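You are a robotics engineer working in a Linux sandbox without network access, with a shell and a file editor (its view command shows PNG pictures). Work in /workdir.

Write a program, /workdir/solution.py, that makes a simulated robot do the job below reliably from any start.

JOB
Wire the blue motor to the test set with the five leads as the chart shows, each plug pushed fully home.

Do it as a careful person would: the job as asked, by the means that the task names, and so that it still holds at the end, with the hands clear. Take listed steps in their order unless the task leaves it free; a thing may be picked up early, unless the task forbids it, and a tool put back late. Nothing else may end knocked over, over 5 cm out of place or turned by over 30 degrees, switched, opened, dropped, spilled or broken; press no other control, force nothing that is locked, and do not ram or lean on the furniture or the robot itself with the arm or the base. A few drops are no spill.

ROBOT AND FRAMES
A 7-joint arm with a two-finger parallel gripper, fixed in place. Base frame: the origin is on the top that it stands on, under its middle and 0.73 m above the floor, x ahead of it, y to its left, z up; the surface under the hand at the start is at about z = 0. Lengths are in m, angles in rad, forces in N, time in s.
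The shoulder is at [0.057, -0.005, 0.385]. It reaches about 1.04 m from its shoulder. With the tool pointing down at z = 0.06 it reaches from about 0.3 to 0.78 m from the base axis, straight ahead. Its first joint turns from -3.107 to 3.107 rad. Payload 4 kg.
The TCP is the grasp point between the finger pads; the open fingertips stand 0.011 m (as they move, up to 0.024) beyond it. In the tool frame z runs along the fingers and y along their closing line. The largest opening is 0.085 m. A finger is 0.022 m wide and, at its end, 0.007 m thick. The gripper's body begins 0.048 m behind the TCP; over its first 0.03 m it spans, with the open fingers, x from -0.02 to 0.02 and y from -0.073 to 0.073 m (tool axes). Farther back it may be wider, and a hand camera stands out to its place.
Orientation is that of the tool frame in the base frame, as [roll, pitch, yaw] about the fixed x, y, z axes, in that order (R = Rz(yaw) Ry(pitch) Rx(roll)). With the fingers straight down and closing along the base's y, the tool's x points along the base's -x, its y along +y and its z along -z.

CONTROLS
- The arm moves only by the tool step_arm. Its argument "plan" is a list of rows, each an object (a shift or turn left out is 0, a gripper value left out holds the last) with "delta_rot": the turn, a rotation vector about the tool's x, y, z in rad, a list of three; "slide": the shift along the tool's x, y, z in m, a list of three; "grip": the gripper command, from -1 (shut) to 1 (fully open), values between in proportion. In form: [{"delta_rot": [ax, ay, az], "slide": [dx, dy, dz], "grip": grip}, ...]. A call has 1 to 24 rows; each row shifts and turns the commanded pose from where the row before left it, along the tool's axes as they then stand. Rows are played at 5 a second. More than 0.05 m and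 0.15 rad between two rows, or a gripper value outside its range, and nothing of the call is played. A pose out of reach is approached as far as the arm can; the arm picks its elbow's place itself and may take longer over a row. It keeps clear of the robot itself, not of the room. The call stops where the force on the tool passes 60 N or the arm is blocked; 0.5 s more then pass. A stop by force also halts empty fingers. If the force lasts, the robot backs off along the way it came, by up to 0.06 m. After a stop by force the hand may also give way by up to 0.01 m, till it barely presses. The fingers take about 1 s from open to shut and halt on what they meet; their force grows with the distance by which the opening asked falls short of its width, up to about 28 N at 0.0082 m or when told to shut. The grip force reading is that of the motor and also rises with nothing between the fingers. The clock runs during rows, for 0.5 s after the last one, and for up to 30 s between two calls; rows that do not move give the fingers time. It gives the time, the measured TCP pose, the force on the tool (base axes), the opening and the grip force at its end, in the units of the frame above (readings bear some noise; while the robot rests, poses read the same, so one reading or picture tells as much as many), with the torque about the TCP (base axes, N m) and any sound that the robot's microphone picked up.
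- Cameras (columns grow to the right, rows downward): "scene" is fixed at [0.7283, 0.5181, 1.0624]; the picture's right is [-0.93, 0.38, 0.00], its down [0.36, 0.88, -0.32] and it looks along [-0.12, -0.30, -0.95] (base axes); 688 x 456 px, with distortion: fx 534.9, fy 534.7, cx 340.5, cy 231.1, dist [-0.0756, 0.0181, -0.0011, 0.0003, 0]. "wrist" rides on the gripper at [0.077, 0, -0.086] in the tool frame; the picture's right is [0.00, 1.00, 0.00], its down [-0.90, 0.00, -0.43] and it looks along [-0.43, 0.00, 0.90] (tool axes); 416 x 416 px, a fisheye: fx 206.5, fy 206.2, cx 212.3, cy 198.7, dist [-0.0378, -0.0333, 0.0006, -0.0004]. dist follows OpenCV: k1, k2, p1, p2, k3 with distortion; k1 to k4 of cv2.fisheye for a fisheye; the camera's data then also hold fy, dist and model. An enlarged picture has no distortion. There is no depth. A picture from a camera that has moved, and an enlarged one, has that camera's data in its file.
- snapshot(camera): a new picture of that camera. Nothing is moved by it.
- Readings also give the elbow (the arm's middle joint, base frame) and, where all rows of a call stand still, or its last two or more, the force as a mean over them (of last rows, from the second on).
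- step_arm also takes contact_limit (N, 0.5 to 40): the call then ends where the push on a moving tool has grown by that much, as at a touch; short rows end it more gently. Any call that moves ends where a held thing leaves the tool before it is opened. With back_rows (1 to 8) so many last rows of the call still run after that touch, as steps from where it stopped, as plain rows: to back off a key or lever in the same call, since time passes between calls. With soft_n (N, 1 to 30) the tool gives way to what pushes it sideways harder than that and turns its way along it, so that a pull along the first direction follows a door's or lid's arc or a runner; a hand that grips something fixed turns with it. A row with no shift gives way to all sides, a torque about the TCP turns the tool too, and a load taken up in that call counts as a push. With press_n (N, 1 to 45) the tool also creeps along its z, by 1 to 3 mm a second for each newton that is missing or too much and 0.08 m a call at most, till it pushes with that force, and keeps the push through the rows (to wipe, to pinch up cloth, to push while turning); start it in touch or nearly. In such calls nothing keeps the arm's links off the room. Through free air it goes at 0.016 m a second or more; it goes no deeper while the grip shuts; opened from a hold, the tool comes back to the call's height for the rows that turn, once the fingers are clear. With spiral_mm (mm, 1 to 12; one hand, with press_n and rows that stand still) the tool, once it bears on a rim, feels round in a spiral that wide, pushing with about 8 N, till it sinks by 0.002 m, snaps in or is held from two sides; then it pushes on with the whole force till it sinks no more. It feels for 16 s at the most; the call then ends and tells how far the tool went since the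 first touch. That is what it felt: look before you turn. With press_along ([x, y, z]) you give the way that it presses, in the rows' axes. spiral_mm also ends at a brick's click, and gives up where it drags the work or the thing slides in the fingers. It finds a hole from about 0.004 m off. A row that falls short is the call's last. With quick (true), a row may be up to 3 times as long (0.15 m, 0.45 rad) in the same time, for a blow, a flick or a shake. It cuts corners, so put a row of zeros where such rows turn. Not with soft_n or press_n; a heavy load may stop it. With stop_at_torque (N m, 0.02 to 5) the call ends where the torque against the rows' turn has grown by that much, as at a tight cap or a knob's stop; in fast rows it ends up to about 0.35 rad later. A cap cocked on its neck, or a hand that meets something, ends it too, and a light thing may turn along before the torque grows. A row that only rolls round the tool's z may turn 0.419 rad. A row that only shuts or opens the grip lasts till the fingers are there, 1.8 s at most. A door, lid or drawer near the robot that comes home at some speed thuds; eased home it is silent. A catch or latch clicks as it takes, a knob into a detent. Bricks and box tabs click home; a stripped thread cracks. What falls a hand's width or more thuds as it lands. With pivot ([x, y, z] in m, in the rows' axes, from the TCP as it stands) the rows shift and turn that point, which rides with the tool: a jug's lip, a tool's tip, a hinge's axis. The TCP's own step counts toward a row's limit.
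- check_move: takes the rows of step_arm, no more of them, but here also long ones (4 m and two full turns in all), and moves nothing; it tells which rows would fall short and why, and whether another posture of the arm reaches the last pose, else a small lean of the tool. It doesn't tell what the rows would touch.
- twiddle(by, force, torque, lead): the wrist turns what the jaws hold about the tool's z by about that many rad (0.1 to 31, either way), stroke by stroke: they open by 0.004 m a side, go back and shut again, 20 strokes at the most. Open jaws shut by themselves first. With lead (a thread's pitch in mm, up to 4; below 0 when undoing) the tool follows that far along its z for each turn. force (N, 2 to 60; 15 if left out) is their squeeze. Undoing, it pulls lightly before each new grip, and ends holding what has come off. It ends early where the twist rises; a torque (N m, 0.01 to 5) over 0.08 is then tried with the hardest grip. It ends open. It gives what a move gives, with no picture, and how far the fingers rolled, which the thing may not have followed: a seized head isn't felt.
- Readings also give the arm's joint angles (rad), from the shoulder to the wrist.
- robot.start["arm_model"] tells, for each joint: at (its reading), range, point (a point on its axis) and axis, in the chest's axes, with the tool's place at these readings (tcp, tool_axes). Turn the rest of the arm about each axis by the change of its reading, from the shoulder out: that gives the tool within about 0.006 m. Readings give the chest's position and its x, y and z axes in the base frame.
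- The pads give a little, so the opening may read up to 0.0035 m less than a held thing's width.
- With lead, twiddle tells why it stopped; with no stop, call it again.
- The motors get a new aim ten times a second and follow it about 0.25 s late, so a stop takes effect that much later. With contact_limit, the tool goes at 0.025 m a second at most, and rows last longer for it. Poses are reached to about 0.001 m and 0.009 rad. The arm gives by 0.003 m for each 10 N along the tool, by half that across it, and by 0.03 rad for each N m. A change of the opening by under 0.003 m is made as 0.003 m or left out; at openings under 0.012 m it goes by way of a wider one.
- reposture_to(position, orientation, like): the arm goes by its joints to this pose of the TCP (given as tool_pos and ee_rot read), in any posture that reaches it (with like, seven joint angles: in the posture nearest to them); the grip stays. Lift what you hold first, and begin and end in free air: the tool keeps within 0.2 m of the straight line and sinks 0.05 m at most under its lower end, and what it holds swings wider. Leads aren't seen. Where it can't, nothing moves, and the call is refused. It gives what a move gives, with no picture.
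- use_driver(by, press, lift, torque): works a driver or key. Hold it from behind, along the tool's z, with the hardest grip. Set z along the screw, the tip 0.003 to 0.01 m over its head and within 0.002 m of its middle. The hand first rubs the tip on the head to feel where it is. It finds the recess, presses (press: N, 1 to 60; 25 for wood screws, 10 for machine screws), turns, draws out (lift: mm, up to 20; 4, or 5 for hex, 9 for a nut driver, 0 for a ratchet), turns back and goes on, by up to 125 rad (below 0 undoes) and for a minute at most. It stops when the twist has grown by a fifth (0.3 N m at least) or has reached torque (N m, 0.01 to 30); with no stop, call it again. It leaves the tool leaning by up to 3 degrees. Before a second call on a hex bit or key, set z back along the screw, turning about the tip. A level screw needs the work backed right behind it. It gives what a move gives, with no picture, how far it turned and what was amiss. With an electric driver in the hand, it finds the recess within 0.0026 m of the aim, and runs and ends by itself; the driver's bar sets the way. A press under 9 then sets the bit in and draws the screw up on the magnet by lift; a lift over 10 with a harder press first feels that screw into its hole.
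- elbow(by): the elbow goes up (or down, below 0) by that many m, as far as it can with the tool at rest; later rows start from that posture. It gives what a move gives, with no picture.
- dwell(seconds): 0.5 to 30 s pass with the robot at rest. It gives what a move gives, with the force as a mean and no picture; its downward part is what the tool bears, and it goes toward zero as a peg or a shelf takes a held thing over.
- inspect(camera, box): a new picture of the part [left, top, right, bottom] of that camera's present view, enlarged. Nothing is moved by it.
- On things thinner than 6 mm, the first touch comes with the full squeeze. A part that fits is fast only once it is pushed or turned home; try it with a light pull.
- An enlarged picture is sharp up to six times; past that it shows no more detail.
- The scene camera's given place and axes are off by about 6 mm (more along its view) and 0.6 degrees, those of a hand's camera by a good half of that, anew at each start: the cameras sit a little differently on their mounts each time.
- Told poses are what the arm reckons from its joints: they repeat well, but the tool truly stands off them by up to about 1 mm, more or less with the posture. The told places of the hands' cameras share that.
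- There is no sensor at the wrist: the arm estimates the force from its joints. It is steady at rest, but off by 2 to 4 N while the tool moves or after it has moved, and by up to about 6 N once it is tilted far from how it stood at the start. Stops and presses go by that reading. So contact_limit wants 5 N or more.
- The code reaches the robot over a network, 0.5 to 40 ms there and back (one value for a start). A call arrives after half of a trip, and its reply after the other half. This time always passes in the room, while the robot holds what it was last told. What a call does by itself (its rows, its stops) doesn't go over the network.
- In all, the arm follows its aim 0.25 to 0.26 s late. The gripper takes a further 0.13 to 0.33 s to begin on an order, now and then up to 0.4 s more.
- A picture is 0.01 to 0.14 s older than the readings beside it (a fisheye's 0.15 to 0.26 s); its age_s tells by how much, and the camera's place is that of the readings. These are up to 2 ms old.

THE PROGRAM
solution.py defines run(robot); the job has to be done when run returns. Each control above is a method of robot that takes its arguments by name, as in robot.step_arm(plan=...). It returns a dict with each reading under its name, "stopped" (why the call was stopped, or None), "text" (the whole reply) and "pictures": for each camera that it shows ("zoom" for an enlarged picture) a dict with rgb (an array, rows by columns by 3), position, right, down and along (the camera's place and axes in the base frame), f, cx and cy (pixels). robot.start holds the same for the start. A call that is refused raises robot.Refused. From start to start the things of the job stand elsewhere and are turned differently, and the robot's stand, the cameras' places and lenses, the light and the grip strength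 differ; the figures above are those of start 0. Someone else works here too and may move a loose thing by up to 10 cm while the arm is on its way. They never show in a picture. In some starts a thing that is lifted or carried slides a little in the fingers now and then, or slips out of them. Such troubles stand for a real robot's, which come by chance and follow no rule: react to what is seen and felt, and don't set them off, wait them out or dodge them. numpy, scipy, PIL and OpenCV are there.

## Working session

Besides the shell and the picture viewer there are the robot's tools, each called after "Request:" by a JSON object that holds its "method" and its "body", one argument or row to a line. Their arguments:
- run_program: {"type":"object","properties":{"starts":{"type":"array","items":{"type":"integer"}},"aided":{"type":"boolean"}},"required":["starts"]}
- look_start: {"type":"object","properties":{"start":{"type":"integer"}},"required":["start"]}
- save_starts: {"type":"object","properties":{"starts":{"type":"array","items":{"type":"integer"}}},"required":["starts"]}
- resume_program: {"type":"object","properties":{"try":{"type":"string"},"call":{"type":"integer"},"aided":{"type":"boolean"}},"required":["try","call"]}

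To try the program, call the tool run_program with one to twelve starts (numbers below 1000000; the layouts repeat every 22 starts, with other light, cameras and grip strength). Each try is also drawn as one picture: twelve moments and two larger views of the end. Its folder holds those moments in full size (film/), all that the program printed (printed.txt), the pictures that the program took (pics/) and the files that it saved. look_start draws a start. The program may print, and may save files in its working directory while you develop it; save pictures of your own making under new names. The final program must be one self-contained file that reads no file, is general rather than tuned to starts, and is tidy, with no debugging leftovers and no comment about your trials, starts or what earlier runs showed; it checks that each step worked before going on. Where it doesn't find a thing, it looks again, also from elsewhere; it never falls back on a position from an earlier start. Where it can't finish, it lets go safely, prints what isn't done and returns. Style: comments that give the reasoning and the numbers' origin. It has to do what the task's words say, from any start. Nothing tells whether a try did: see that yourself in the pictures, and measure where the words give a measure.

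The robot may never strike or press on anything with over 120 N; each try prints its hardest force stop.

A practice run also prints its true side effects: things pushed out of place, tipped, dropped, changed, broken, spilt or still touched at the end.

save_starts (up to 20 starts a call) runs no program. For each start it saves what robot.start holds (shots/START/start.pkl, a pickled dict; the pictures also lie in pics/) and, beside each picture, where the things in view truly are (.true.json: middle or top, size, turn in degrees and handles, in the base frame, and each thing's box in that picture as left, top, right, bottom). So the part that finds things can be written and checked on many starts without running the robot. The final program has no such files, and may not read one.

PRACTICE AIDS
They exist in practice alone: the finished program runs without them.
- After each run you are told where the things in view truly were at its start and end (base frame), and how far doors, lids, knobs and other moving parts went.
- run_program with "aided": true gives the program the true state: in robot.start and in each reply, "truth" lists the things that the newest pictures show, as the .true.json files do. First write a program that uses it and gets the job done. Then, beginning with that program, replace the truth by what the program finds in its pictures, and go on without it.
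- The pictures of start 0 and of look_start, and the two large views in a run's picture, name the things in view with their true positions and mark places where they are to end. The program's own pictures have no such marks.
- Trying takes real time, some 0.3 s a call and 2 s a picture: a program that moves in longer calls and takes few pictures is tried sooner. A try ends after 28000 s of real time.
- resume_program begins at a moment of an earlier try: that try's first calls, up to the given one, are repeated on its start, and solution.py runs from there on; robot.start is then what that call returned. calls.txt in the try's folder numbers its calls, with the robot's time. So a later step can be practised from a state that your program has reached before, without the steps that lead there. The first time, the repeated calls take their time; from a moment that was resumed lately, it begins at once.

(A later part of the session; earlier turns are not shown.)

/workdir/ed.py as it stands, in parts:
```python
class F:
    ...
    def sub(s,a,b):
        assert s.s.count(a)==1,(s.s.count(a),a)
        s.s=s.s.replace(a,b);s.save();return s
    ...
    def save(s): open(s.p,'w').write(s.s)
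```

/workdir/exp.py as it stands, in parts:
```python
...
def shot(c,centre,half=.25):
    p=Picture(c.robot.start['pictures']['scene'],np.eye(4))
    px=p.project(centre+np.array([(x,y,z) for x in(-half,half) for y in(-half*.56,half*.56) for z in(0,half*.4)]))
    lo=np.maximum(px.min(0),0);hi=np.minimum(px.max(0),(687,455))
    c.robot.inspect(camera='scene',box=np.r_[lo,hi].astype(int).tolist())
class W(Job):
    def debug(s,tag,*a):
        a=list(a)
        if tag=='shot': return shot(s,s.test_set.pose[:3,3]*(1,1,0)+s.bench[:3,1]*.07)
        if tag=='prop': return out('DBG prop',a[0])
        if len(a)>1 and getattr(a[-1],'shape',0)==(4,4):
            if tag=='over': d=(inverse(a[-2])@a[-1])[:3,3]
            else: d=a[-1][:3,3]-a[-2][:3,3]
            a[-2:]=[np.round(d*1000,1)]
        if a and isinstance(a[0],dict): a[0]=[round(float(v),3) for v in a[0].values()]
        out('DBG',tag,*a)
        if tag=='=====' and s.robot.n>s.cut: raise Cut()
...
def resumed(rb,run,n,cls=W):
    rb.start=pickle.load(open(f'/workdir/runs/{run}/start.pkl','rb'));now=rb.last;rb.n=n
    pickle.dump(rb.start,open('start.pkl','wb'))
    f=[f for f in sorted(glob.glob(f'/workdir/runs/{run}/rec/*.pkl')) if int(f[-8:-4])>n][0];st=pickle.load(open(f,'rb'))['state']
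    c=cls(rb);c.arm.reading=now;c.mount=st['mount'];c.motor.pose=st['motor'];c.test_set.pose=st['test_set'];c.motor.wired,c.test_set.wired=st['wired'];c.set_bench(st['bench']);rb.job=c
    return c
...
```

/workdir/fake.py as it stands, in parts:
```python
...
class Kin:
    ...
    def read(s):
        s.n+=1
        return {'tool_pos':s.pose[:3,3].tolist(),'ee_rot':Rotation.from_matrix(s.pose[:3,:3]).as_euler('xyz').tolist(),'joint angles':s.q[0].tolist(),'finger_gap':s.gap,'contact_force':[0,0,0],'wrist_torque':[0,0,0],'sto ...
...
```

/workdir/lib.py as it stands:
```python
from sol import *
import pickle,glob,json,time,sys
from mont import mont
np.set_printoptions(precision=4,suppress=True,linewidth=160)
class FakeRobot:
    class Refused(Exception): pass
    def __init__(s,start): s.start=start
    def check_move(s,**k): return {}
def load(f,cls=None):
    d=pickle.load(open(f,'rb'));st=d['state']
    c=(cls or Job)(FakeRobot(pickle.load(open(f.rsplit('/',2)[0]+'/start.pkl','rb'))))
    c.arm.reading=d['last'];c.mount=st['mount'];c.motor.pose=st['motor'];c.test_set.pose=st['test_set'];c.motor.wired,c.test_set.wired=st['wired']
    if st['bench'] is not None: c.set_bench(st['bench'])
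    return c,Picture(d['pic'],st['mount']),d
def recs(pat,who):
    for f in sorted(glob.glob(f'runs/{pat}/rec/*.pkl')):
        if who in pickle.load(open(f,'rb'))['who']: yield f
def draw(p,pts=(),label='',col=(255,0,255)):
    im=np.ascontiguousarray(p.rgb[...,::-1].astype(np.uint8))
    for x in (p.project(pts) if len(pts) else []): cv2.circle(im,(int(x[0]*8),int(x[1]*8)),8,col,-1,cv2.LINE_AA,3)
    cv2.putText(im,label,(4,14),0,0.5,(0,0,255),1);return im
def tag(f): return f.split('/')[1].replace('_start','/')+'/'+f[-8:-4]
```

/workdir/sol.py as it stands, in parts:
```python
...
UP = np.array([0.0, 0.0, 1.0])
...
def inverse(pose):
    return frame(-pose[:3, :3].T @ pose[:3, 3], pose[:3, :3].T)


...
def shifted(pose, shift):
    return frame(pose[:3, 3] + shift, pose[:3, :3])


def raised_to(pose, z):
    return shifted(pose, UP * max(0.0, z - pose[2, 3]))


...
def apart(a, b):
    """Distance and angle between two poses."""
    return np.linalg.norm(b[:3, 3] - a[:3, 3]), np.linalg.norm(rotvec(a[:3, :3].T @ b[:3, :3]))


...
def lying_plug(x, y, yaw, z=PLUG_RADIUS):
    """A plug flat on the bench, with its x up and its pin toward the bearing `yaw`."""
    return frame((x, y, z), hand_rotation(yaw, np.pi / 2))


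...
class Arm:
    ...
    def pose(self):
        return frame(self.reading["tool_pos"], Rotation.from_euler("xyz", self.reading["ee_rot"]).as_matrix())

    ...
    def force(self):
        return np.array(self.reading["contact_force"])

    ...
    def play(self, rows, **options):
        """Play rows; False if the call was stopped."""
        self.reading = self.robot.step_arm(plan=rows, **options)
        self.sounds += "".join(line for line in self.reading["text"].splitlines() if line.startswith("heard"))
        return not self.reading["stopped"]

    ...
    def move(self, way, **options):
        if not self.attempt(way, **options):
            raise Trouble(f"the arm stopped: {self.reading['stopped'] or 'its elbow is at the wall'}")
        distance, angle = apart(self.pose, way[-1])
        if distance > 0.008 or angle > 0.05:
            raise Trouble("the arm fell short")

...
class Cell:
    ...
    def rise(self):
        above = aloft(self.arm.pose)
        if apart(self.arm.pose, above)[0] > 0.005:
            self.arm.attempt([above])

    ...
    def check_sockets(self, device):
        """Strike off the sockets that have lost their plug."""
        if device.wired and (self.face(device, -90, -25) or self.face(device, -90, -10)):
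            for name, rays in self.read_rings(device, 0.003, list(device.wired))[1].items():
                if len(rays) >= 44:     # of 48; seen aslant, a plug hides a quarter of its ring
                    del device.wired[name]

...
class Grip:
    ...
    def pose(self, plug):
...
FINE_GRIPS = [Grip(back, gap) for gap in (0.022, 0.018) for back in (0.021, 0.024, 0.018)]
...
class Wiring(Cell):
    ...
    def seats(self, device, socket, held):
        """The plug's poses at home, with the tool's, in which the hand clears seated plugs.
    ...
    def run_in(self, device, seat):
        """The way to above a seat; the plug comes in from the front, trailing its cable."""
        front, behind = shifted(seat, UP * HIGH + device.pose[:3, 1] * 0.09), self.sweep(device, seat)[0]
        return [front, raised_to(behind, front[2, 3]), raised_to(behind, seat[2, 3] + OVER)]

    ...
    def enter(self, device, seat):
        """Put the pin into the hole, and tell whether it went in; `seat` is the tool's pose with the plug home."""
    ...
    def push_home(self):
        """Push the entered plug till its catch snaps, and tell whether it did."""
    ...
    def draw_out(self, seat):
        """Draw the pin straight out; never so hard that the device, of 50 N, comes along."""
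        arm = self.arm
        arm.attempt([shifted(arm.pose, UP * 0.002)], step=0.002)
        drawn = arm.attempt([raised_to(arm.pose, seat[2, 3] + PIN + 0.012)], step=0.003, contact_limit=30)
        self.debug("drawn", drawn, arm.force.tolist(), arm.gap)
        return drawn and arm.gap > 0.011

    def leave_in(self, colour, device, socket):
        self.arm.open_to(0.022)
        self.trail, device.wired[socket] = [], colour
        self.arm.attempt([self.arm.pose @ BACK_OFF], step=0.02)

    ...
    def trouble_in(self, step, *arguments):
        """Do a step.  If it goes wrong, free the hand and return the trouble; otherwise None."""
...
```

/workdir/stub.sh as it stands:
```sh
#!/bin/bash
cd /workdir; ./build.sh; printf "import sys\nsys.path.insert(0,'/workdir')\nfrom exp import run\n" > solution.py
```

View /workdir/v/m.png

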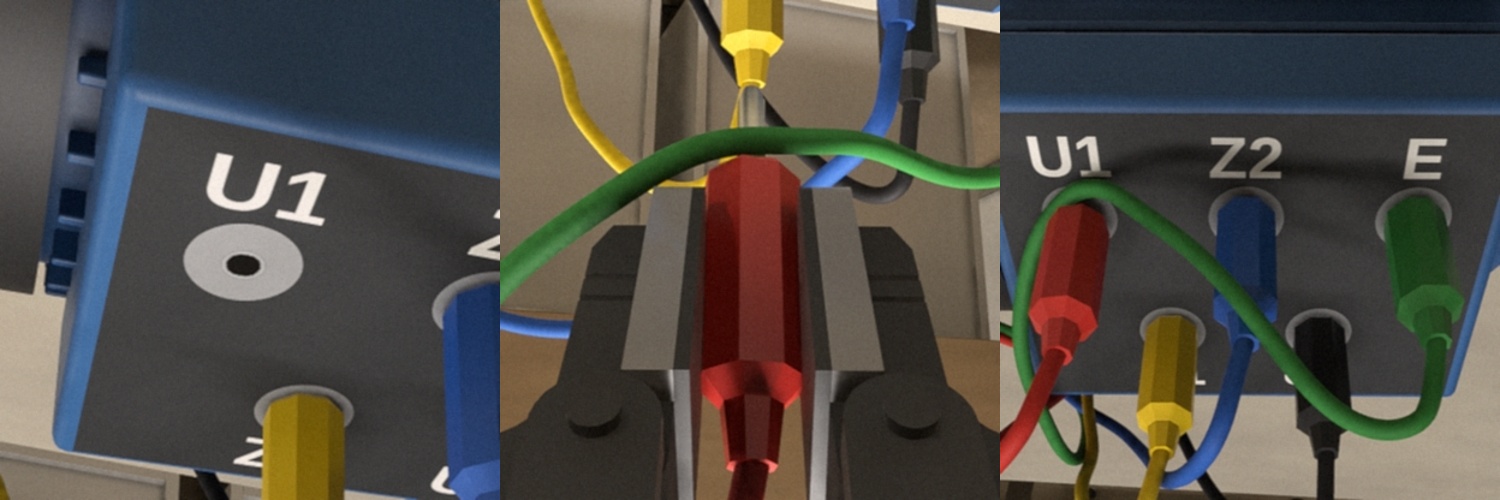

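```bash
cd /workdir; python - <<'E'
from PIL import Image
a=[Image.open(f'/workdir/runs/062_start52/film/{n}.png') for n in ('10_924s','11_1072s')]
print(a[0].size)
b=[Image.open(f'/workdir/runs/062_start52/pics/{n}.png').resize((640,640)) for n in ('692_wrist','653_wrist')]
w,h=a[0].size
m=Image.new('RGB',(max(2*w,1280),h+640))
for i,x in enumerate(a): m.paste(x,(w*i,0))
for i,x in enumerate(b): m.paste(x,(640*i,h))
m.save('/workdir/v/m.png')
E
sed -n 1,140p src/c_plugs.py
```

```text
(640, 400)


# ---------------------------------------------------------------- finding plugs

# Hue (degrees) and strength of each lead's colour, as log ratios to the grey bench;
# in these terms light and colour cast drop out.
TINTS = {"red": (1, 0.75), "yellow": (56, 0.85), "green": (131, 0.43), "blue": (-143, 0.71)}
BODY_MIDDLE = np.array([0.0, 0.0, -BODY / 2])


def ramp(value, zero, one):
    return np.clip((value - zero) / (one - zero), 0, 1).astype(np.float32)


def plug_patch(across, along):
    """Points in a plug's middle plane, in its frame."""
    return np.array([(0, y, z) for z in along for y in across])


def hidden(eye, points, boxes):
    """Which of the points lie behind one of the boxes."""
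    covered = np.zeros(np.shape(points)[:-1], bool)
    for box in boxes:
        start = apply(inverse(box.pose), eye)
        sight = apply(inverse(box.pose), points) - start + 1e-9
        a, b = (-box.half - start) / sight, (box.half - start) / sight
        covered |= np.maximum(np.minimum(a, b).max(-1), 0) < np.minimum(np.maximum(a, b).min(-1), 1)
    return covered


def climb(score, reach, rounds):
    """The small motion (shifts, rotation vector) with the best score, on ever finer grids."""
    reach = np.array(reach, float)
    grid = np.array(list(itertools.product(*[np.linspace(-1, 1, 5) if r else [0] for r in reach])))
    best = np.zeros(6)
    for level in range(rounds):
        trials = best + grid * reach / 2 ** level
        best = trials[score(trials).argmax()]
    return best


def moved(plug, changes, points):
    """Points of a plug, for each of several small motions about its body's middle."""
    turned = (points - BODY_MIDDLE) @ turn(changes[:, 3:]).transpose(0, 2, 1)
    return apply(plug, turned + BODY_MIDDLE + changes[:, None, :3])


def after(plug, change):
    return plug @ frame(BODY_MIDDLE) @ nudge(change) @ frame(-BODY_MIDDLE)


def outline(plug, eye):
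    """Sixteen points each on the body's two sides and two rims as seen from `eye`, and directions across them."""
    eye = apply(inverse(plug), eye)
    angles = np.arange(8) * np.pi / 4 + np.pi / 8
    angles = angles[np.argsort(wrap(angles - bearing(eye)))]
    corners = np.c_[np.cos(angles), np.sin(angles), np.zeros(8)] * PLUG_RADIUS / np.cos(np.pi / 8)
    aside = wrap(bearing((eye - corners).T) - bearing(eye))
    first, last = aside.argmax(), aside.argmin()
    sides = [corners[k] - UP * back for k in (first, last) for back in np.linspace(0.002, BODY - 0.002, 16)]
    near, far = corners[first:last + 1], np.vstack([corners[last:], corners[:first + 1]])
    # From behind, the near half of the front rim is the outline; from in front, the far half.
    rims = [rim[int(k)] + k % 1 * (rim[int(k) + 1] - rim[int(k)])
            for rim in (near if eye[2] < 0 else far, near - UP * BODY) for k in np.linspace(0.03, 0.97, 16) * (len(rim) - 1)]
    return np.array(sides + rims), np.repeat([np.cross(UP, eye) / np.hypot(*eye[:2]), UP], 32, axis=0)


def fit_outline(picture, plug, is_rough=False):
    """The pose near that one at which a lying plug's outline meets the picture's edges."""
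    def score(changes):
        one, other = (picture.sample(moved(plug, changes, points + side * width * across), smooth) for side in (-1, 1))
        # The root keeps a few strong foreign edges from outvoting the many right ones.
        strengths = np.sqrt(np.linalg.norm(one - other, axis=2)).reshape(len(changes), 4, -1).mean(2)
        return np.log(strengths + 0.3) @ (1.5, 1.5, 1.0, 1.0)

    pixel = np.linalg.norm(plug[:3, 3] - picture.pose[:3, 3]) / picture.focal[0]
    for width, part in ((max(0.0008, 1.5 * pixel), 1.0), (max(0.0003, 1.5 * pixel), 0.3)):
        points, across = outline(plug, picture.pose[:3, 3])
        smooth = cv2.GaussianBlur(np.sqrt(picture.rgb), (0, 0), 0.6 * width / pixel)
        if is_rough and part == 1.0:        # shadows can put the pose from colours 0.005 m and 25 degrees off
            shifts = np.linspace(-0.005, 0.005, 11)
            trials = np.array([(0, y, z, yaw, 0, 0) for y in shifts for z in shifts for yaw in rad(np.arange(-28, 29, 3.5))])
            plug = after(plug, trials[score(trials).argmax()])
        plug = after(plug, climb(score, part * np.array([0, 0.0015, 0.0025, 0.06, 0, 0]), 4))
    return plug


# What shows of a held plug, as (radius, z, half the arc in degrees): the pin's tip, the lit
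# middle and the whole of the body's front rim, its rear rim and the taper's two steps.
RIMS = [(0.0011, PIN, 50), (PLUG_RADIUS, 0.0, 13), (PLUG_RADIUS, 0.0, 55), (PLUG_RADIUS, -BODY, 50),
        (0.0038, -0.0327, 50), (0.0029, -0.0398, 50)]


def fit_held(picture, plug):
    """Where a plug really is that should be at that pose between the pads, and how well it fits.

    The pads leave it free to slide and to swing in their plane.  The camera lies in that
    plane, so it sees the swing only in the spacing of the rims.
    """
    arcs = [(radius, z, rad(np.linspace(-half, half, 8))) for radius, z, half in RIMS]
    edges = [np.c_[radius * np.cos(arc), radius * np.sin(arc), np.full(8, z)] for radius, z, arc in arcs]
    # The sides of the pin and of the body's front; farther back they mirror in the pads.
    edges += [np.c_[np.zeros(8), np.tile([-radius, radius], 4), np.linspace(*span, 8)]
              for radius, span in ((0.002, (0.005, 0.013)), (PLUG_RADIUS, (-0.006, -0.001)))]
    across = np.repeat([UP] * len(RIMS) + [(0, 1, 0)] * 2, 8, axis=0)
    eye = apply(inverse(plug), picture.pose[:3, 3]) - BODY_MIDDLE
    tip, lever = plug @ frame(UP * PIN), PIN + 0.021        # from the tip to the grip point

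    def shifts(changes):
        """The tip's shifts; x stands for the line of sight, which makes the unknowns independent."""
        return changes[:, :3] + changes[:, :1] * UP * eye[2] / eye[0]

    def score(changes, width, count=len(edges)):
        smooth = cv2.GaussianBlur(np.sqrt(picture.rgb), (0, 0), 0.6 * width * picture.focal[0] / np.linalg.norm(eye))
        sides = [(np.vstack(edges) - UP * PIN + side * width * across)[:8 * count] for side in (-1, 1)]
        one, other = (picture.sample(apply(tip, points @ turn(changes[:, 3:]).transpose(0, 2, 1) + shifts(changes)[:, None]),
                                     smooth) for points in sides)
        strengths = np.sqrt(np.linalg.norm(one - other, axis=2)).reshape(len(changes), count, 8).mean(2)
        # Logarithms ask for every edge at once.  Of equal fits, the least slide and swing win.
        slide, swing = changes[:, 0] - lever * changes[:, 4], changes[:, 4]
        return np.log(strengths + 0.3).sum(1) - 0.3 * (slide / 0.004) ** 2 - 0.3 * np.abs(swing) / rad(10)

    trials = np.array([(slide + lever * swing, 0, along, 0, swing, 0) for slide in np.arange(-0.003, 0.0061, 0.001)
                       for along in np.arange(-0.018, 0.009, 0.0003) for swing in rad(np.arange(-21, 22, 1.5))])
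    best = trials[score(trials, 0.0003, len(RIMS)).argmax()]
    best = best + climb(lambda changes: score(best + changes, 0.0003), (0.0008, 0.0015, 0.0002, 0, rad(2), 0), 2)
    best = best + climb(lambda changes: score(best + changes, 0.0002), (0.0006, 0.0003, 0.0002, 0, rad(1.5), 0), 3)
    return tip @ frame(shifts(best[None])[0], turn(best[3:])) @ frame(-UP * PIN), score(best[None], 0.0002)[0]


class Plug:
    """A plug that lies loose, and the view in which it was seen."""

    def __init__(self, colour, pose, likeness, view):
        self.colour, self.pose, self.likeness, self.view = colour, pose, likeness, view
        self.middle = apply(pose, BODY_MIDDLE)
        self.yaw = bearing(pose[:3, 2])

    def boxes(self):
        return [Box(self.pose, (-PLUG_RADIUS, -PLUG_RADIUS, -BODY - 0.002), (PLUG_RADIUS, PLUG_RADIUS, 0)),
```

View /workdir/v/m.png

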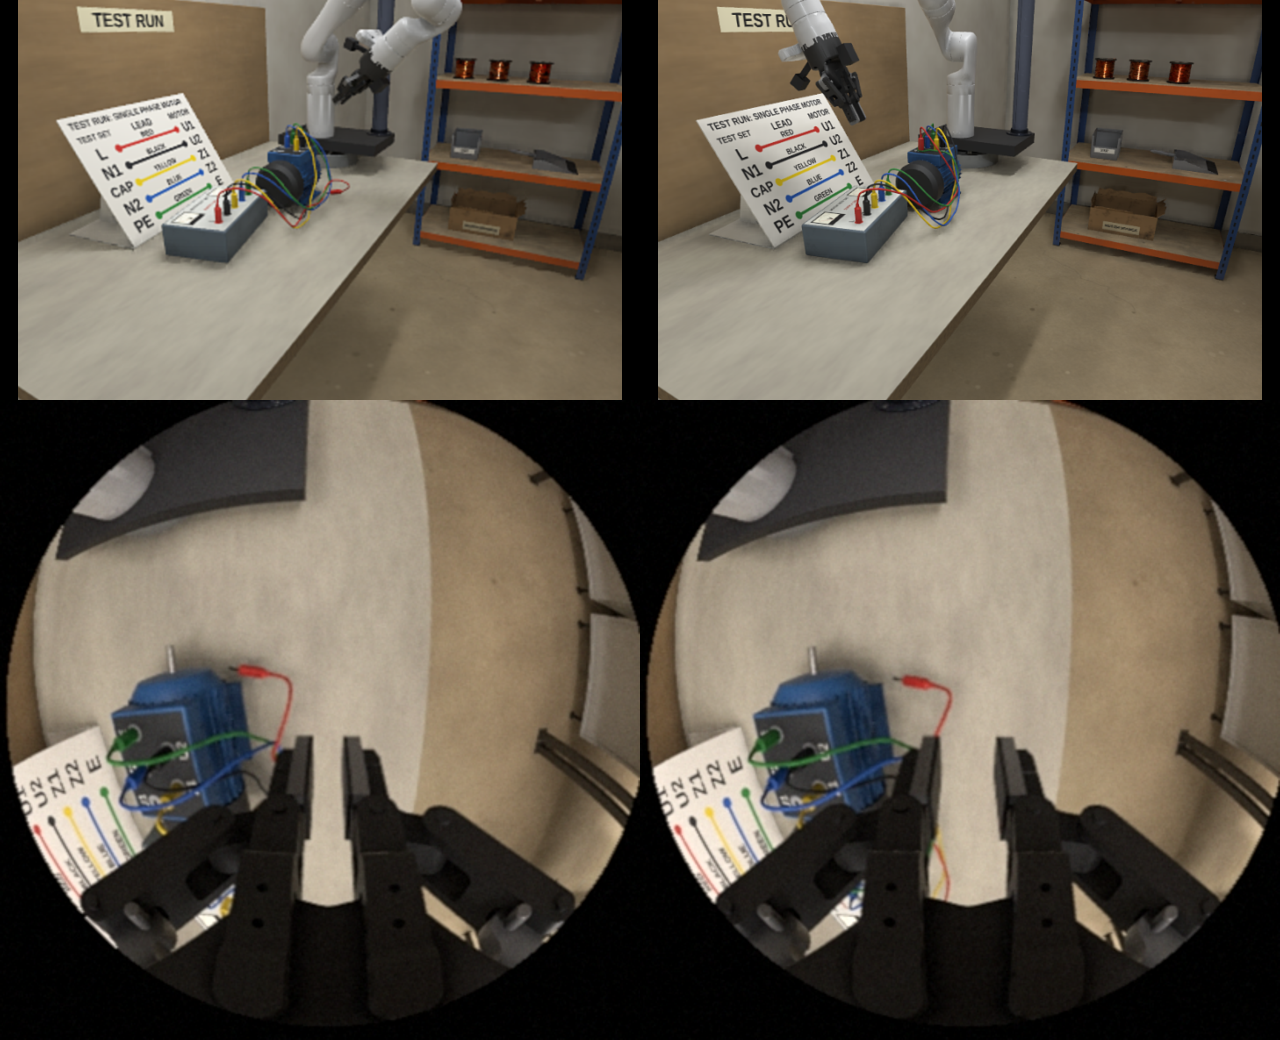

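```bash
cd /workdir; python - <<'E'
from ed import F
f=F('e')
f.sub('''        """Push the entered plug till its catch snaps, and tell whether it did."""''','''        """Push the entered plug till its catch snaps, and tell whether it is home."""''')
f.sub('''        for force in (20, 4):
            arm.play([{}] * 3, press_n=force, press_along=(start[:3, :3].T @ -UP).tolist())
            self.debug("pressed", round((arm.pose[2, 3] - start[2, 3]) * 1000, 1), round(arm.force[2]), arm.sounds.count("snap"))
        return True
''','''        for force in (20, 4):
            before = arm.pose
            arm.play([{}] * 3, press_n=force, press_along=(start[:3, :3].T @ -UP).tolist())
            self.debug("pressed", round((arm.pose[2, 3] - start[2, 3]) * 1000, 1), round(arm.force[2]), arm.sounds.count("snap"))
        # On the panel it then rises by 0.0004 m at most, on a pinched cable by three times that.
        return arm.pose[2, 3] - before[2, 3] < 0.0008
''')
f.sub('''            has_snapped = self.enter(device, seat) and self.push_home()
            if has_snapped or not self.draw_out(seat):
                self.leave_in(colour, device, socket)
                if not has_snapped:     # either its catch holds it after all, or it has slipped out of the fingers
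                    self.check_sockets(device)
                return
            arm.move([raised_to(arm.pose, carry[-1][2, 3]), carry[-1]], step=0.02)
''','''            is_home = self.enter(device, seat) and self.push_home()
            if is_home or not self.draw_out(seat):
                self.leave_in(colour, device, socket)
                if not is_home:     # either its catch holds it after all, or it has slipped out of the fingers
                    self.check_sockets(device)
                return
            # A cable that the plug has scooped up leans on it from behind, and drops off out in front.
            front, behind, over = carry[-3:]
            out = shifted(front, device.pose[:3, 1] * 0.04)
            self.debug("shot2")
            arm.move([raised_to(arm.pose, over[2, 3]), out], step=0.02)
            self.debug("shot2")
            arm.move([shifted(out, UP * 0.03), shifted(behind, UP * 0.03), over], step=0.02)
''')
E
cat ed.py; python - <<'E'
s=open('/workdir/exp_main.py').read()
if 'shot2' not in s:
    s=s.replace("        if tag=='prop'","        if tag=='shot2': return shot(s,s.motor.pose[:3,3]+s.bench[:3,1]*.05,.15)\n        if tag=='prop'")
open('/workdir/exp_main.py','w').write(s)
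E
cp exp_main.py exp.py
cat > res.py <<'E'
from exp import *
def go(rb):
    c=resumed(rb,'062_start52',678);arm=c.arm
    p0=lying_plug(0,0,0);meant=inverse(FINE_GRIPS[0].pose(p0))@p0
    best=min(((apart(c.run_in(c.motor,seat)[-1],arm.pose)[1],lean,seat) for lean,seat in c.seats(c.motor,'U1',meant)),key=lambda t:t[0])
    out('DBG',best[0],best[1])
    carry=c.run_in(c.motor,best[2]);c.carry=lambda way:None
    c.trouble_in(c.wire,'red',c.motor,'U1',meant,best[1],carry)
    c.check_sockets(c.motor);c.rise()
E
./stub.sh; grep -n "^678\|^679" runs/062_start52/calls.txt; sed -n 725,740p runs/062_start52/calls.txt | cut -c1-150
```

```text
class F:
    def __init__(s,n): s.p=next(iter(__import__('glob').glob(f'/workdir/src/{n}_*.py')));s.s=open(s.p).read()
    def sub(s,a,b):
        assert s.s.count(a)==1,(s.s.count(a),a)
        s.s=s.s.replace(a,b);s.save();return s
    def cut(s,a,b,new):
        assert s.s.count(a)==1,(s.s.count(a),a)
        i=s.s.index(a);j=s.s.index(b,i) if b else len(s.s)
        s.s=s.s[:i]+new+s.s[j:];s.save();return s
    def save(s): open(s.p,'w').write(s.s)
678:678 1034.8 s step_arm
679:679 1035.8 s dwell
```

Request:
{"method": "resume_program", "body": {
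  "try": "062_start52",
  "call": 678,
  "aided": true
}}

```text
start 52: the program ran to its end; ended at 1125 s after 64 calls; force stops 0; side effects: none; picture: runs/063_start52/film.png
truly, at the start (base frame, m): red test lead middle [0.519, 0.247, 0.003]; red plug middle [0.828, 0.26, 0.006], turned 86.0 degrees; red plug middle [0.212, 0.265, 0.007], turned 164.0 degrees; black test lead middle [0.538, 0.164, 0.003]; black plug middle [0.847, 0.159, 0.006], turned 82.0 degrees; black plug middle [0.229, 0.167, 0.006], turned 9.0 degrees; yellow test lead middle [0.603, 0.323, 0.002]; yellow plug middle [0.912, 0.314, 0.006], turned 61.0 degrees; yellow plug middle [0.293, 0.331, 0.006], turned 56.0 degrees; blue test lead middle [0.494, 0.182, 0.002]; blue plug middle [0.796, 0.215, 0.006], turned 94.0 degrees; blue plug middle [0.192, 0.136, 0.006], turned -80.0 degrees; green test lead middle [0.413, 0.256, 0.003]; green plug middle [0.717, 0.294, 0.006], turned 96.0 degrees; green plug middle [0.108, 0.235, 0.006], turned 94.0 degrees; wiring chart middle [0.605, -0.193, 0.133], turned -173.0 degrees
truly, at the end (base frame, m): red test lead middle [0.534, 0.135, 0.103]; red plug middle [0.726, 0.1, 0.081], turned 134.0 degrees; red plug middle [0.418, 0.062, 0.152], turned 155.0 degrees; black test lead middle [0.506, 0.147, 0.09]; black plug middle [0.687, 0.091, 0.081], turned 103.0 degrees; black plug middle [0.358, 0.092, 0.149], turned -86.0 degrees; yellow test lead middle [0.526, 0.16, 0.09]; yellow plug middle [0.648, 0.081, 0.081], turned 74.0 degrees; yellow plug middle [0.396, 0.096, 0.149], turned -129.0 degrees; blue test lead middle [0.502, 0.144, 0.092]; blue plug middle [0.609, 0.072, 0.081], turned 118.0 degrees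; blue plug middle [0.38, 0.058, 0.149], turned -132.0 degrees; green test lead middle [0.466, 0.118, 0.109]; green plug middle [0.57, 0.063, 0.081], turned 132.0 degrees; green plug middle [0.342, 0.055, 0.149], turned -86.0 degrees; blue motor middle [0.379, 0.075, 0.069], turned -175.0 degrees
```

```bash
cd /workdir; grep -v "^[0-9]* pic" runs/063_start52/log.txt | cut -c1-200 | grep -B1 "DBG" | grep -v "^--" | cut -c1-170; cat shots.py; ls runs/063_start52/pics
```

```text
DBG 0.00339317527598009 -1.3089969389957472
679 dwel t 1036.3 p [0.4226, 0.0196, 0.2455] F [-0.6, -0.6, 0.4] gap 0.0135 q [-0.0, 0.7, 0.5, 1.8, -0.8, 1.5, -0.3] trouble_in/wire/rest 
DBG rings ['U1'] [ 1.1 -1.8 -0. ]
DBG over -13.3 4.6 [-2.   0.2 -2.5]
685 step t 1044.4 p [0.4213, 0.0485, 0.1811] F [-0.5, 1.9, 4.4] gap 0.0135 q [0.2, 0.7, 0.6, 1.9, -0.8, 1.1, -0.3] trouble_in/wire/enter/attempt/play 
DBG hop 6.2
686 step t 1046.7 p [0.4216, 0.0486, 0.1773] F [-1.5, 2.5, 2.6] gap 0.0135 q [0.1, 0.7, 0.6, 1.9, -0.8, 1.1, -0.3] ble_in/wire/push_home/attempt/play ['stopped in row 9: 
DBG push False -3.8
687 step t 1049.1 p [0.4218, 0.0484, 0.1771] F [-6.3, 1.2, 26.2] gap 0.0135 q [0.1, 0.7, 0.5, 1.9, -0.8, 1.1, -0.3] trouble_in/wire/push_home/play 
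DBG circle False -4.0 [-6.3, 1.2, 26.2]
688 step t 1051.4 p [0.4217, 0.0485, 0.1766] F [-6.4, 1.2, 28.9] gap 0.0135 q [0.1, 0.7, 0.5, 1.9, -0.8, 1.1, -0.3] trouble_in/wire/push_home/play 
DBG circle False -4.5 [-6.4, 1.2, 28.9]
689 step t 1053.7 p [0.4212, 0.0491, 0.174] F [-6.2, 1.9, 32.7] gap 0.0132 q [0.1, 0.7, 0.5, 1.9, -0.8, 1.1, -0.3] trouble_in/wire/push_home/play 
DBG circle False -7.1 [-6.2, 1.9, 32.7]
691 step t 1057.0 p [0.4222, 0.0476, 0.1883] F [-0.1, 0.7, -1.7] gap 0.0132 q [0.2, 0.7, 0.6, 1.9, -0.8, 1.1, -0.3] uble_in/wire/draw_out/attempt/play 
DBG drawn True [-0.1, 0.7, -1.7] 0.0132
697 dwel t 1064.7 p [0.4243, 0.0198, 0.2463] F [-0.5, -0.2, 0.0] gap 0.0132 q [-0.0, 0.7, 0.6, 1.8, -0.8, 1.5, -0.3] trouble_in/wire/rest 
DBG rings ['U1'] [ 0.1 -0.2  0. ]
DBG over -14.7 4.3 [-1.9  0.3 -3.8]
703 step t 1073.1 p [0.4214, 0.0498, 0.1802] F [-1.6, 2.5, 4.3] gap 0.0132 q [0.2, 0.7, 0.6, 2.0, -0.8, 1.1, -0.3] trouble_in/wire/enter/attempt/play 
DBG hop 6.2
704 step t 1075.7 p [0.4211, 0.05, 0.1729] F [-0.5, 4.0, 2.3] gap 0.0132 q [0.2, 0.7, 0.6, 2.0, -0.8, 1.1, -0.3] ble_in/wire/push_home/attempt/play ['stopped in row 11: t
DBG push False -7.3
705 step t 1078.1 p [0.4212, 0.0498, 0.1726] F [-5.3, 3.2, 25.2] gap 0.0132 q [0.2, 0.7, 0.6, 2.0, -0.8, 1.1, -0.3] trouble_in/wire/push_home/play 
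DBG circle False -7.6 [-5.3, 3.2, 25.2]
706 step t 1080.4 p [0.4214, 0.0501, 0.172] F [-5.4, 3.4, 28.3] gap 0.0132 q [0.2, 0.7, 0.6, 2.0, -0.8, 1.1, -0.3] trouble_in/wire/push_home/play 
DBG circle False -8.2 [-5.4, 3.4, 28.3]
707 step t 1082.7 p [0.4214, 0.0501, 0.1718] F [-6.3, 2.8, 33.0] gap 0.0132 q [0.2, 0.7, 0.6, 2.0, -0.8, 1.1, -0.3] trouble_in/wire/push_home/play 
DBG circle False -8.4 [-6.3, 2.8, 33.0]
709 step t 1086.0 p [0.4219, 0.049, 0.1871] F [-1.1, 1.5, 0.1] gap 0.0132 q [0.2, 0.7, 0.6, 2.0, -0.8, 1.1, -0.3] uble_in/wire/draw_out/attempt/play 
DBG drawn True [-1.1, 1.5, 0.1] 0.0132
715 dwel t 1093.5 p [0.4242, 0.0198, 0.246] F [-0.4, 0.1, 1.3] gap 0.0127 q [-0.0, 0.7, 0.6, 1.8, -0.8, 1.5, -0.3] trouble_in/wire/rest 
DBG rings ['U1'] [-0.3  0.  -0. ]
DBG over -11.3 4.7 [-0.5  0.6 -2.8]
724 step t 1104.0 p [0.423, 0.0477, 0.1852] F [-0.1, 0.0, 1.3] gap 0.0127 q [0.1, 0.7, 0.6, 1.9, -0.8, 1.2, -0.3] trouble_in/wire/enter/attempt/play ['stopped in row 6: t
DBG hop 1.1
728 step t 1107.7 p [0.4212, 0.0495, 0.1805] F [-0.6, -0.9, 3.4] gap 0.0127 q [0.1, 0.7, 0.6, 1.9, -0.8, 1.2, -0.3] trouble_in/wire/enter/attempt/play 
DBG hop 5.8
729 step t 1110.7 p [0.4214, 0.0497, 0.1715] F [0.1, 0.5, 5.7] gap 0.0127 q [0.1, 0.7, 0.5, 1.9, -0.9, 1.2, -0.2] ble_in/wire/push_home/attempt/play ['stopped in row 12: 
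DBG push False -9.0
730 step t 1113.0 p [0.4216, 0.0499, 0.1699] F [-4.0, -0.7, 24.8] gap 0.0127 q [0.1, 0.8, 0.5, 1.9, -0.9, 1.2, -0.3] trouble_in/wire/push_home/play 
DBG circle False -10.6 [-4.0, -0.7, 24.8]
731 step t 1115.3 p [0.421, 0.0502, 0.1687] F [-3.1, 1.3, 23.9] gap 0.0127 q [0.1, 0.8, 0.5, 1.9, -0.9, 1.2, -0.3] trouble_in/wire/push_home/play ['heard: snap']
DBG circle True -11.8 [-3.1, 1.3, 23.9]
732 step t 1116.4 p [0.421, 0.0504, 0.1682] F [-2.6, -0.1, 19.4] gap 0.0127 q [0.1, 0.8, 0.5, 1.9, -0.9, 1.1, -0.3] trouble_in/wire/push_home/play 
DBG pressed -12.3 19 1
733 step t 1117.6 p [0.4209, 0.0506, 0.1689] F [-1.7, 0.7, 4.5] gap 0.0127 q [0.1, 0.7, 0.5, 1.9, -0.9, 1.1, -0.3] trouble_in/wire/push_home/play 
DBG pressed -11.6 4 1
742 step t 1125.2 p [0.381, 0.0404, 0.277] F [-1.2, 0.0, 0.1] gap 0.0216 q [0.3, 0.4, 0.7, 2.1, -0.7, 1.1, -0.7] rise/attempt/play 
DBG ===== END 10 t 1125.2 real 246
from lib import *
ims=[]
for run in sys.argv[1:]:
    run=run.replace('/','_start')
    for f in sorted(glob.glob(f'runs/{run}/rec/*.pkl')):
        d=pickle.load(open(f,'rb'))
        if d['pic']['rgb'].shape[1]>600: ims.append(draw(load(f)[1],label=run[-2:]+' '+f[-8:-4]))
mont(ims,'v/m.png',4,260)
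738_zoom.json
738_zoom.png
739_zoom.json
739_zoom.png
750_zoom.json
750_zoom.png
752_zoom.json
752_zoom.png
756_zoom.json
756_zoom.png
757_zoom.json
757_zoom.png
768_zoom.json
768_zoom.png
771_zoom.json
771_zoom.png
775_zoom.json
775_zoom.png
776_zoom.json
776_zoom.png
800_zoom.json
800_zoom.png
```

```bash
cd /workdir; python - <<'E'
from PIL import Image
ns=(739,750,752,757,768,771,776,800)
m=Image.new('RGB',(1600,640))
for i,n in enumerate(ns):
    x=Image.open(f'/workdir/runs/063_start52/pics/{n}_zoom.png');x.thumbnail((400,320));m.paste(x,(400*(i%4),320*(i//4)))
m.save('/workdir/v/m.png')
E
```

```text
(no output)
```

View /workdir/v/m.png

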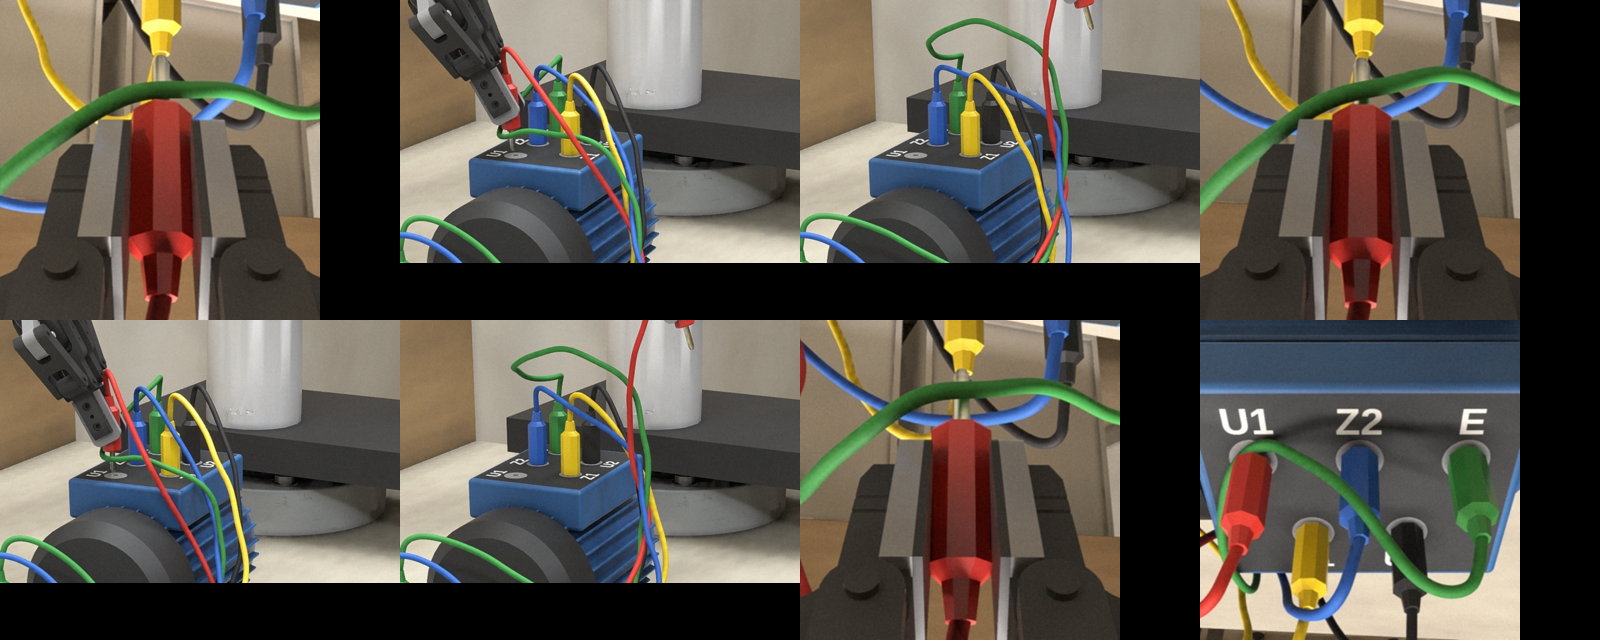

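```bash
cd /workdir; sed -n 140,256p src/c_plugs.py; sed -n 1,75p src/b_see.py
```

```text
        return [Box(self.pose, (-PLUG_RADIUS, -PLUG_RADIUS, -BODY - 0.002), (PLUG_RADIUS, PLUG_RADIUS, 0)),
                Box(self.pose, (-PLUG_RADIUS, -0.003, -BODY - TAPER), (0.003, 0.003, PIN))]


class BenchView:
    """A picture of the bench, as maps of how much each pixel looks like each lead."""

    def __init__(self, picture, centre, radius, bench, boxes):
        self.picture, self.bench, self.boxes = picture, bench, boxes
        self.grid = plane_grid(frame((*centre[:2], PLUG_RADIUS)), radius, radius, 0.002)
        self.in_sight = self.sees(self.grid)
        # The bench is the lightest large thing there; the floor and shadows are darker.
        colours = picture.sample(self.grid)[self.in_sight]
        colours = colours if len(colours) > 100 else picture.rgb.reshape(-1, 3)
        colours = colours[np.argsort(colours.sum(1))]
        white = np.median(colours[len(colours) * 7 // 10:len(colours) * 19 // 20], axis=0)
        red, green, blue = np.log((cv2.GaussianBlur(picture.rgb, (0, 0), 0.6) + 4) / (white + 4)).transpose(2, 0, 1)
        tint = (2 * red - green - blue) / np.sqrt(6) + 1j * (green - blue) / np.sqrt(2)
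        self.paint = {colour: ramp(np.abs(tint) / strength, 0.25, 0.7)
                      * ramp(np.abs(wrap(np.angle(tint) - rad(hue))), rad(32), rad(18))
                      for colour, (hue, strength) in TINTS.items()}
        # Black is told from shadow by being narrow: darker than all within 0.01 m of it.
        dark = -(red + green + blue) / 3 * ramp(np.abs(tint), 0.33, 0.2)
        width = 2 * round(0.01 * picture.focal[0] / np.linalg.norm(picture.pose[:3, 3] - centre)) + 1
        narrow = cv2.morphologyEx(dark.astype(np.float32), cv2.MORPH_TOPHAT, np.ones((width, width)))
        self.paint["black"] = ramp(narrow, 0.2, 0.75)
        # The shadow beside a plug is narrow too, but stays under 1.0, where sharp black has 1.3 or more.
        self.solid = dict(self.paint, black=self.paint["black"] * ramp(dark, 0.9, 1.25))
        self.dark = ramp(dark, 0.5, 1.0)

    def sees(self, points):
        return self.picture.shows(points) & ~hidden(self.picture.pose[:3, 3], points, self.boxes)

    def shares(self, colour, plug, changes):
        """The share of that colour in the body's two halves, and in four patches round it."""
        along = np.linspace(-BODY + 0.003, -0.003, 8)
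        patches = [plug_patch([y], along) for y in (-0.004, 0.004, -0.0105, 0.0105)]
        patches += [plug_patch([-0.006, -0.005, 0.005, 0.006], z) for z in ((0.005, 0.008), (-0.036, -0.038))]
        paint = self.picture.sample(moved(plug, changes, np.vstack(patches)), self.paint[colour])
        return paint.reshape(len(changes), 6, -1).mean(2)

    def plug_near(self, colour, spot):
        """The likeliest plug of that colour with its body at about the spot."""
        def contrast(changes):
            shares = self.shares(colour, pose, changes)
            return shares[:, :2].mean(1) - shares[:, 2:].mean(1)

        pose = lying_plug(*spot[:2], 0.0) @ frame(-BODY_MIDDLE)
        shifts = np.arange(-0.009, 0.01, 0.003)
        coarse = np.array([(0, y, z, yaw, 0, 0) for y in shifts for z in shifts for yaw in rad(np.arange(0, 180, 15))])
        pose = after(pose, coarse[contrast(coarse).argmax()])
        pose = after(pose, climb(contrast, (0, 0.002, 0.004, 0.15, 0, 0), 3))
        shares = self.shares(colour, pose, np.zeros((1, 6)))[0]
        return Plug(colour, self.pin_first(colour, pose), shares[:2].min() - (shares[2:].max() + shares[2:].mean()) / 2, self)

    def pin_first(self, colour, pose):
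        """That pose of a plug's body or the reverse: the colour goes on in the taper and the cable, not in the pin."""
        ends = np.array([np.zeros(6), (0, 0, 0, np.pi, 0, 0)])
        taper = plug_patch((-0.001, 0.0, 0.001), -BODY - np.linspace(0.003, 0.014, 10))
        cable = plug_patch(np.linspace(-0.004, 0.004, 7), -BODY - np.linspace(TAPER, 0.028, 10))
        taper, cable = (self.picture.sample(moved(pose, ends, patch), self.paint[colour]).reshape(2, 10, -1)
                        for patch in (taper, cable))
        return after(pose, ends[(taper.min(2) + 0.3 * cable.max(2)).mean(1).argmax()])

    def shows_body(self, colour, pose):
        """Whether a plug's body at that pose has its colour; black counts even where it merges with shadow."""
        body = apply(pose, plug_patch((-0.004, 0.0, 0.004), np.linspace(-BODY + 0.002, -0.002, 10)))
        # One of the three facets in view may glint, which takes the black out of it.
        paint, least = (self.dark, 0.42) if colour == "black" else (self.paint[colour], 0.65)
        return self.picture.sample(body[None], paint).mean() > least

    def plugs(self):
        """All loose plugs in sight, the likeliest first."""
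        found = []
        for colour, paint in self.paint.items():
            top = self.picture.sample(self.grid, paint)
            # Blobs as wide as a plug: blurred by 0.005 m, less blurred by 0.014 m.
            blobs = (cv2.GaussianBlur(top, (0, 0), 2.5) - cv2.GaussianBlur(top, (0, 0), 7)) * self.in_sight
            peaks = (blobs > 0.22) & (blobs == cv2.dilate(blobs, np.ones((7, 7))))
            found += [self.plug_near(colour, spot) for spot in self.grid[peaks][np.argsort(-blobs[peaks])[:16]]]
        plugs = []
        for plug in sorted(found, key=lambda plug: -plug.likeness):
            twin = any(other.colour == plug.colour and np.linalg.norm(other.middle - plug.middle) < 0.035 for other in plugs)
            if plug.likeness > 0.45 and not twin:
                plugs.append(plug)
        return plugs

    def cable(self, plug):
        """Pieces of a plug's cable, each with its distance from the plug's front, as far as it can be followed."""
        point, heading = apply(plug.pose, (0, 0, -BODY - TAPER)) * (1, 1, 0) + UP * CABLE_RADIUS, plug.yaw + np.pi
        bends, step = rad(np.arange(-42, 43, 6)), 0.008
        for back in np.arange(BODY + TAPER + step, 0.3, step):
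            ways = np.c_[np.cos(heading + bends), np.sin(heading + bends), np.zeros(len(bends))]
            # Looking 0.02 m ahead bridges the places where other cables cross it.
            paint = self.picture.sample(point + ways[:, None] * np.linspace(0.003, 0.02, 10)[:, None], self.paint[plug.colour])
            best = (paint.mean(1) - 0.15 * np.abs(bends)).argmax()
            point, heading = point + step * ways[best], heading + bends[best]
            if paint[best].mean() < 0.2 or not self.sees(point):
                return
            yield back, Plug(plug.colour, lying_plug(*point[:2], heading + np.pi, CABLE_RADIUS), paint[best].min(), self)

    def paint_at(self, points, but=None):
        """How much the points look like any lead, or any `but` the one of that colour."""
        paint = np.max([paint for colour, paint in self.solid.items() if colour != but], 0)
        # Beyond the edge there is only the brown floor.
        return self.picture.sample(points, paint) * (apply(inverse(self.bench), points)[..., 1] < -0.005)

    def clutter(self, plug, across, along, but=None):
        """The most lead colour in a patch given in a lying plug's frame."""
        return self.paint_at(apply(plug, plug_patch(across, along))[None], but).max()

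    def bare_radius(self, points, but):
        """How far the bench is seen to be bare round the points, but for one lead."""
        bare = self.in_sight & (self.paint_at(self.grid, but) < 0.4)
        radius = cv2.distanceTransform(np.pad(bare, 1).astype(np.uint8), cv2.DIST_L2, 5) * 0.002
        cells = np.clip(np.round((points - self.grid[0, 0])[..., :2] / 0.002).astype(int) + 1, 0, len(radius) - 1)
        return radius[cells[..., 1], cells[..., 0]]


# ---------------------------------------------------------------- pictures

class Picture:
    """A picture with its camera; `mount` corrects the told camera pose."""

    def __init__(self, data, mount):
        self.data, self.rgb = data, data["rgb"].astype(np.float32)
        axes = np.array([data["right"], data["down"], data["along"]]).T
        self.told = frame(data["position"], Rotation.from_matrix(axes).as_matrix())
        self.pose = self.told @ mount
        self.focal = np.array([data["f"], data.get("fy", data["f"])])
        self.centre = np.array([data["cx"], data["cy"]])

    def project(self, points):
        local = (np.asarray(points, float) - self.pose[:3, 3]) @ self.pose[:3, :3]
        off_axis = np.hypot(local[..., 0], local[..., 1]) + 1e-9
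        angle = np.arctan2(off_axis, local[..., 2])
        # Only the radial terms count here; a fisheye has four, a plain lens two, an enlarged picture none.
        is_fisheye = self.data.get("model") == "fisheye"
        radius = angle if is_fisheye else np.tan(angle)
        radius = radius * np.polyval([*self.data.get("dist", [])[:4 if is_fisheye else 2][::-1], 1], radius ** 2)
        radius = np.where(angle < 1.15, radius, 50.0)      # the lens's circle ends at 66 degrees
        return local[..., :2] * (radius / off_axis)[..., None] * self.focal + self.centre

    def rays(self, pixels):
        """Directions in the camera's frame; for enlarged pictures, which have no distortion."""
        return np.c_[(pixels - self.centre) / self.focal, np.ones(len(pixels))]

    def shows(self, points):
        pixels = self.project(points)
        return np.all((pixels > 1) & (pixels < np.array(self.rgb.shape[1::-1]) - 2), axis=-1)

    def sample(self, points, image=None):
        """The picture (or an image of its size) at a two-dimensional array of points."""
        pixels = self.project(points).astype(np.float32)
        return cv2.remap(self.rgb if image is None else image, pixels[..., 0], pixels[..., 1],
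                         cv2.INTER_LINEAR, borderMode=cv2.BORDER_REPLICATE)


def plane_grid(pose, half_u, half_v, pitch):
    """Points on a frame's x-y plane: columns along its x, rows along its y."""
    u, v = np.meshgrid(*[np.arange(-round(h / pitch), round(h / pitch) + 1) * pitch for h in (half_u, half_v)])
    return apply(pose, np.dstack([u, v, np.zeros_like(u)]))


def meet_plane(camera, rays, plane):
    """Where a camera's rays meet a frame's x-y plane, in that frame."""
    local = inverse(plane) @ camera
    directions = rays @ local[:3, :3].T
    return local[:2, 3] - directions[:, :2] * (local[2, 3] / directions[:, 2:])


def find_edge(picture, bench):
    """The bench's front edge as a frame with x along it, and its contrast (a log ratio).

    It is the long straight step from light to dark within 0.15 m of the frame `bench`.
    """
    pitch, best = 0.002, (-1.0, None)
    light = np.log(picture.rgb.sum(2) + 12)
    for yaw in rad(np.arange(-16, 16.1, 0.5)):
        middle = bench @ flat_frame(-0.12, 0, 0, yaw)
        grid = plane_grid(middle, 0.42, 0.16, pitch)[:, ::5]
        top = np.where(picture.shows(grid), picture.sample(grid, light), np.nan)
        # The median along the edge passes over plugs, the arm and what stands on the floor.
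        steps = np.nan_to_num(top[:-8] + top[2:-6] - top[6:-2] - top[8:]) / 2
        scores = np.median(steps, axis=1) + 0.5 * np.clip(steps, 0, 0.6).mean(1)
        if scores.max() > best[0]:
            best = (scores.max(), middle @ frame((0, (scores.argmax() + 4) * pitch - 0.16, 0)))
    return best


# ---------------------------------------------------------------- finding the panels
```

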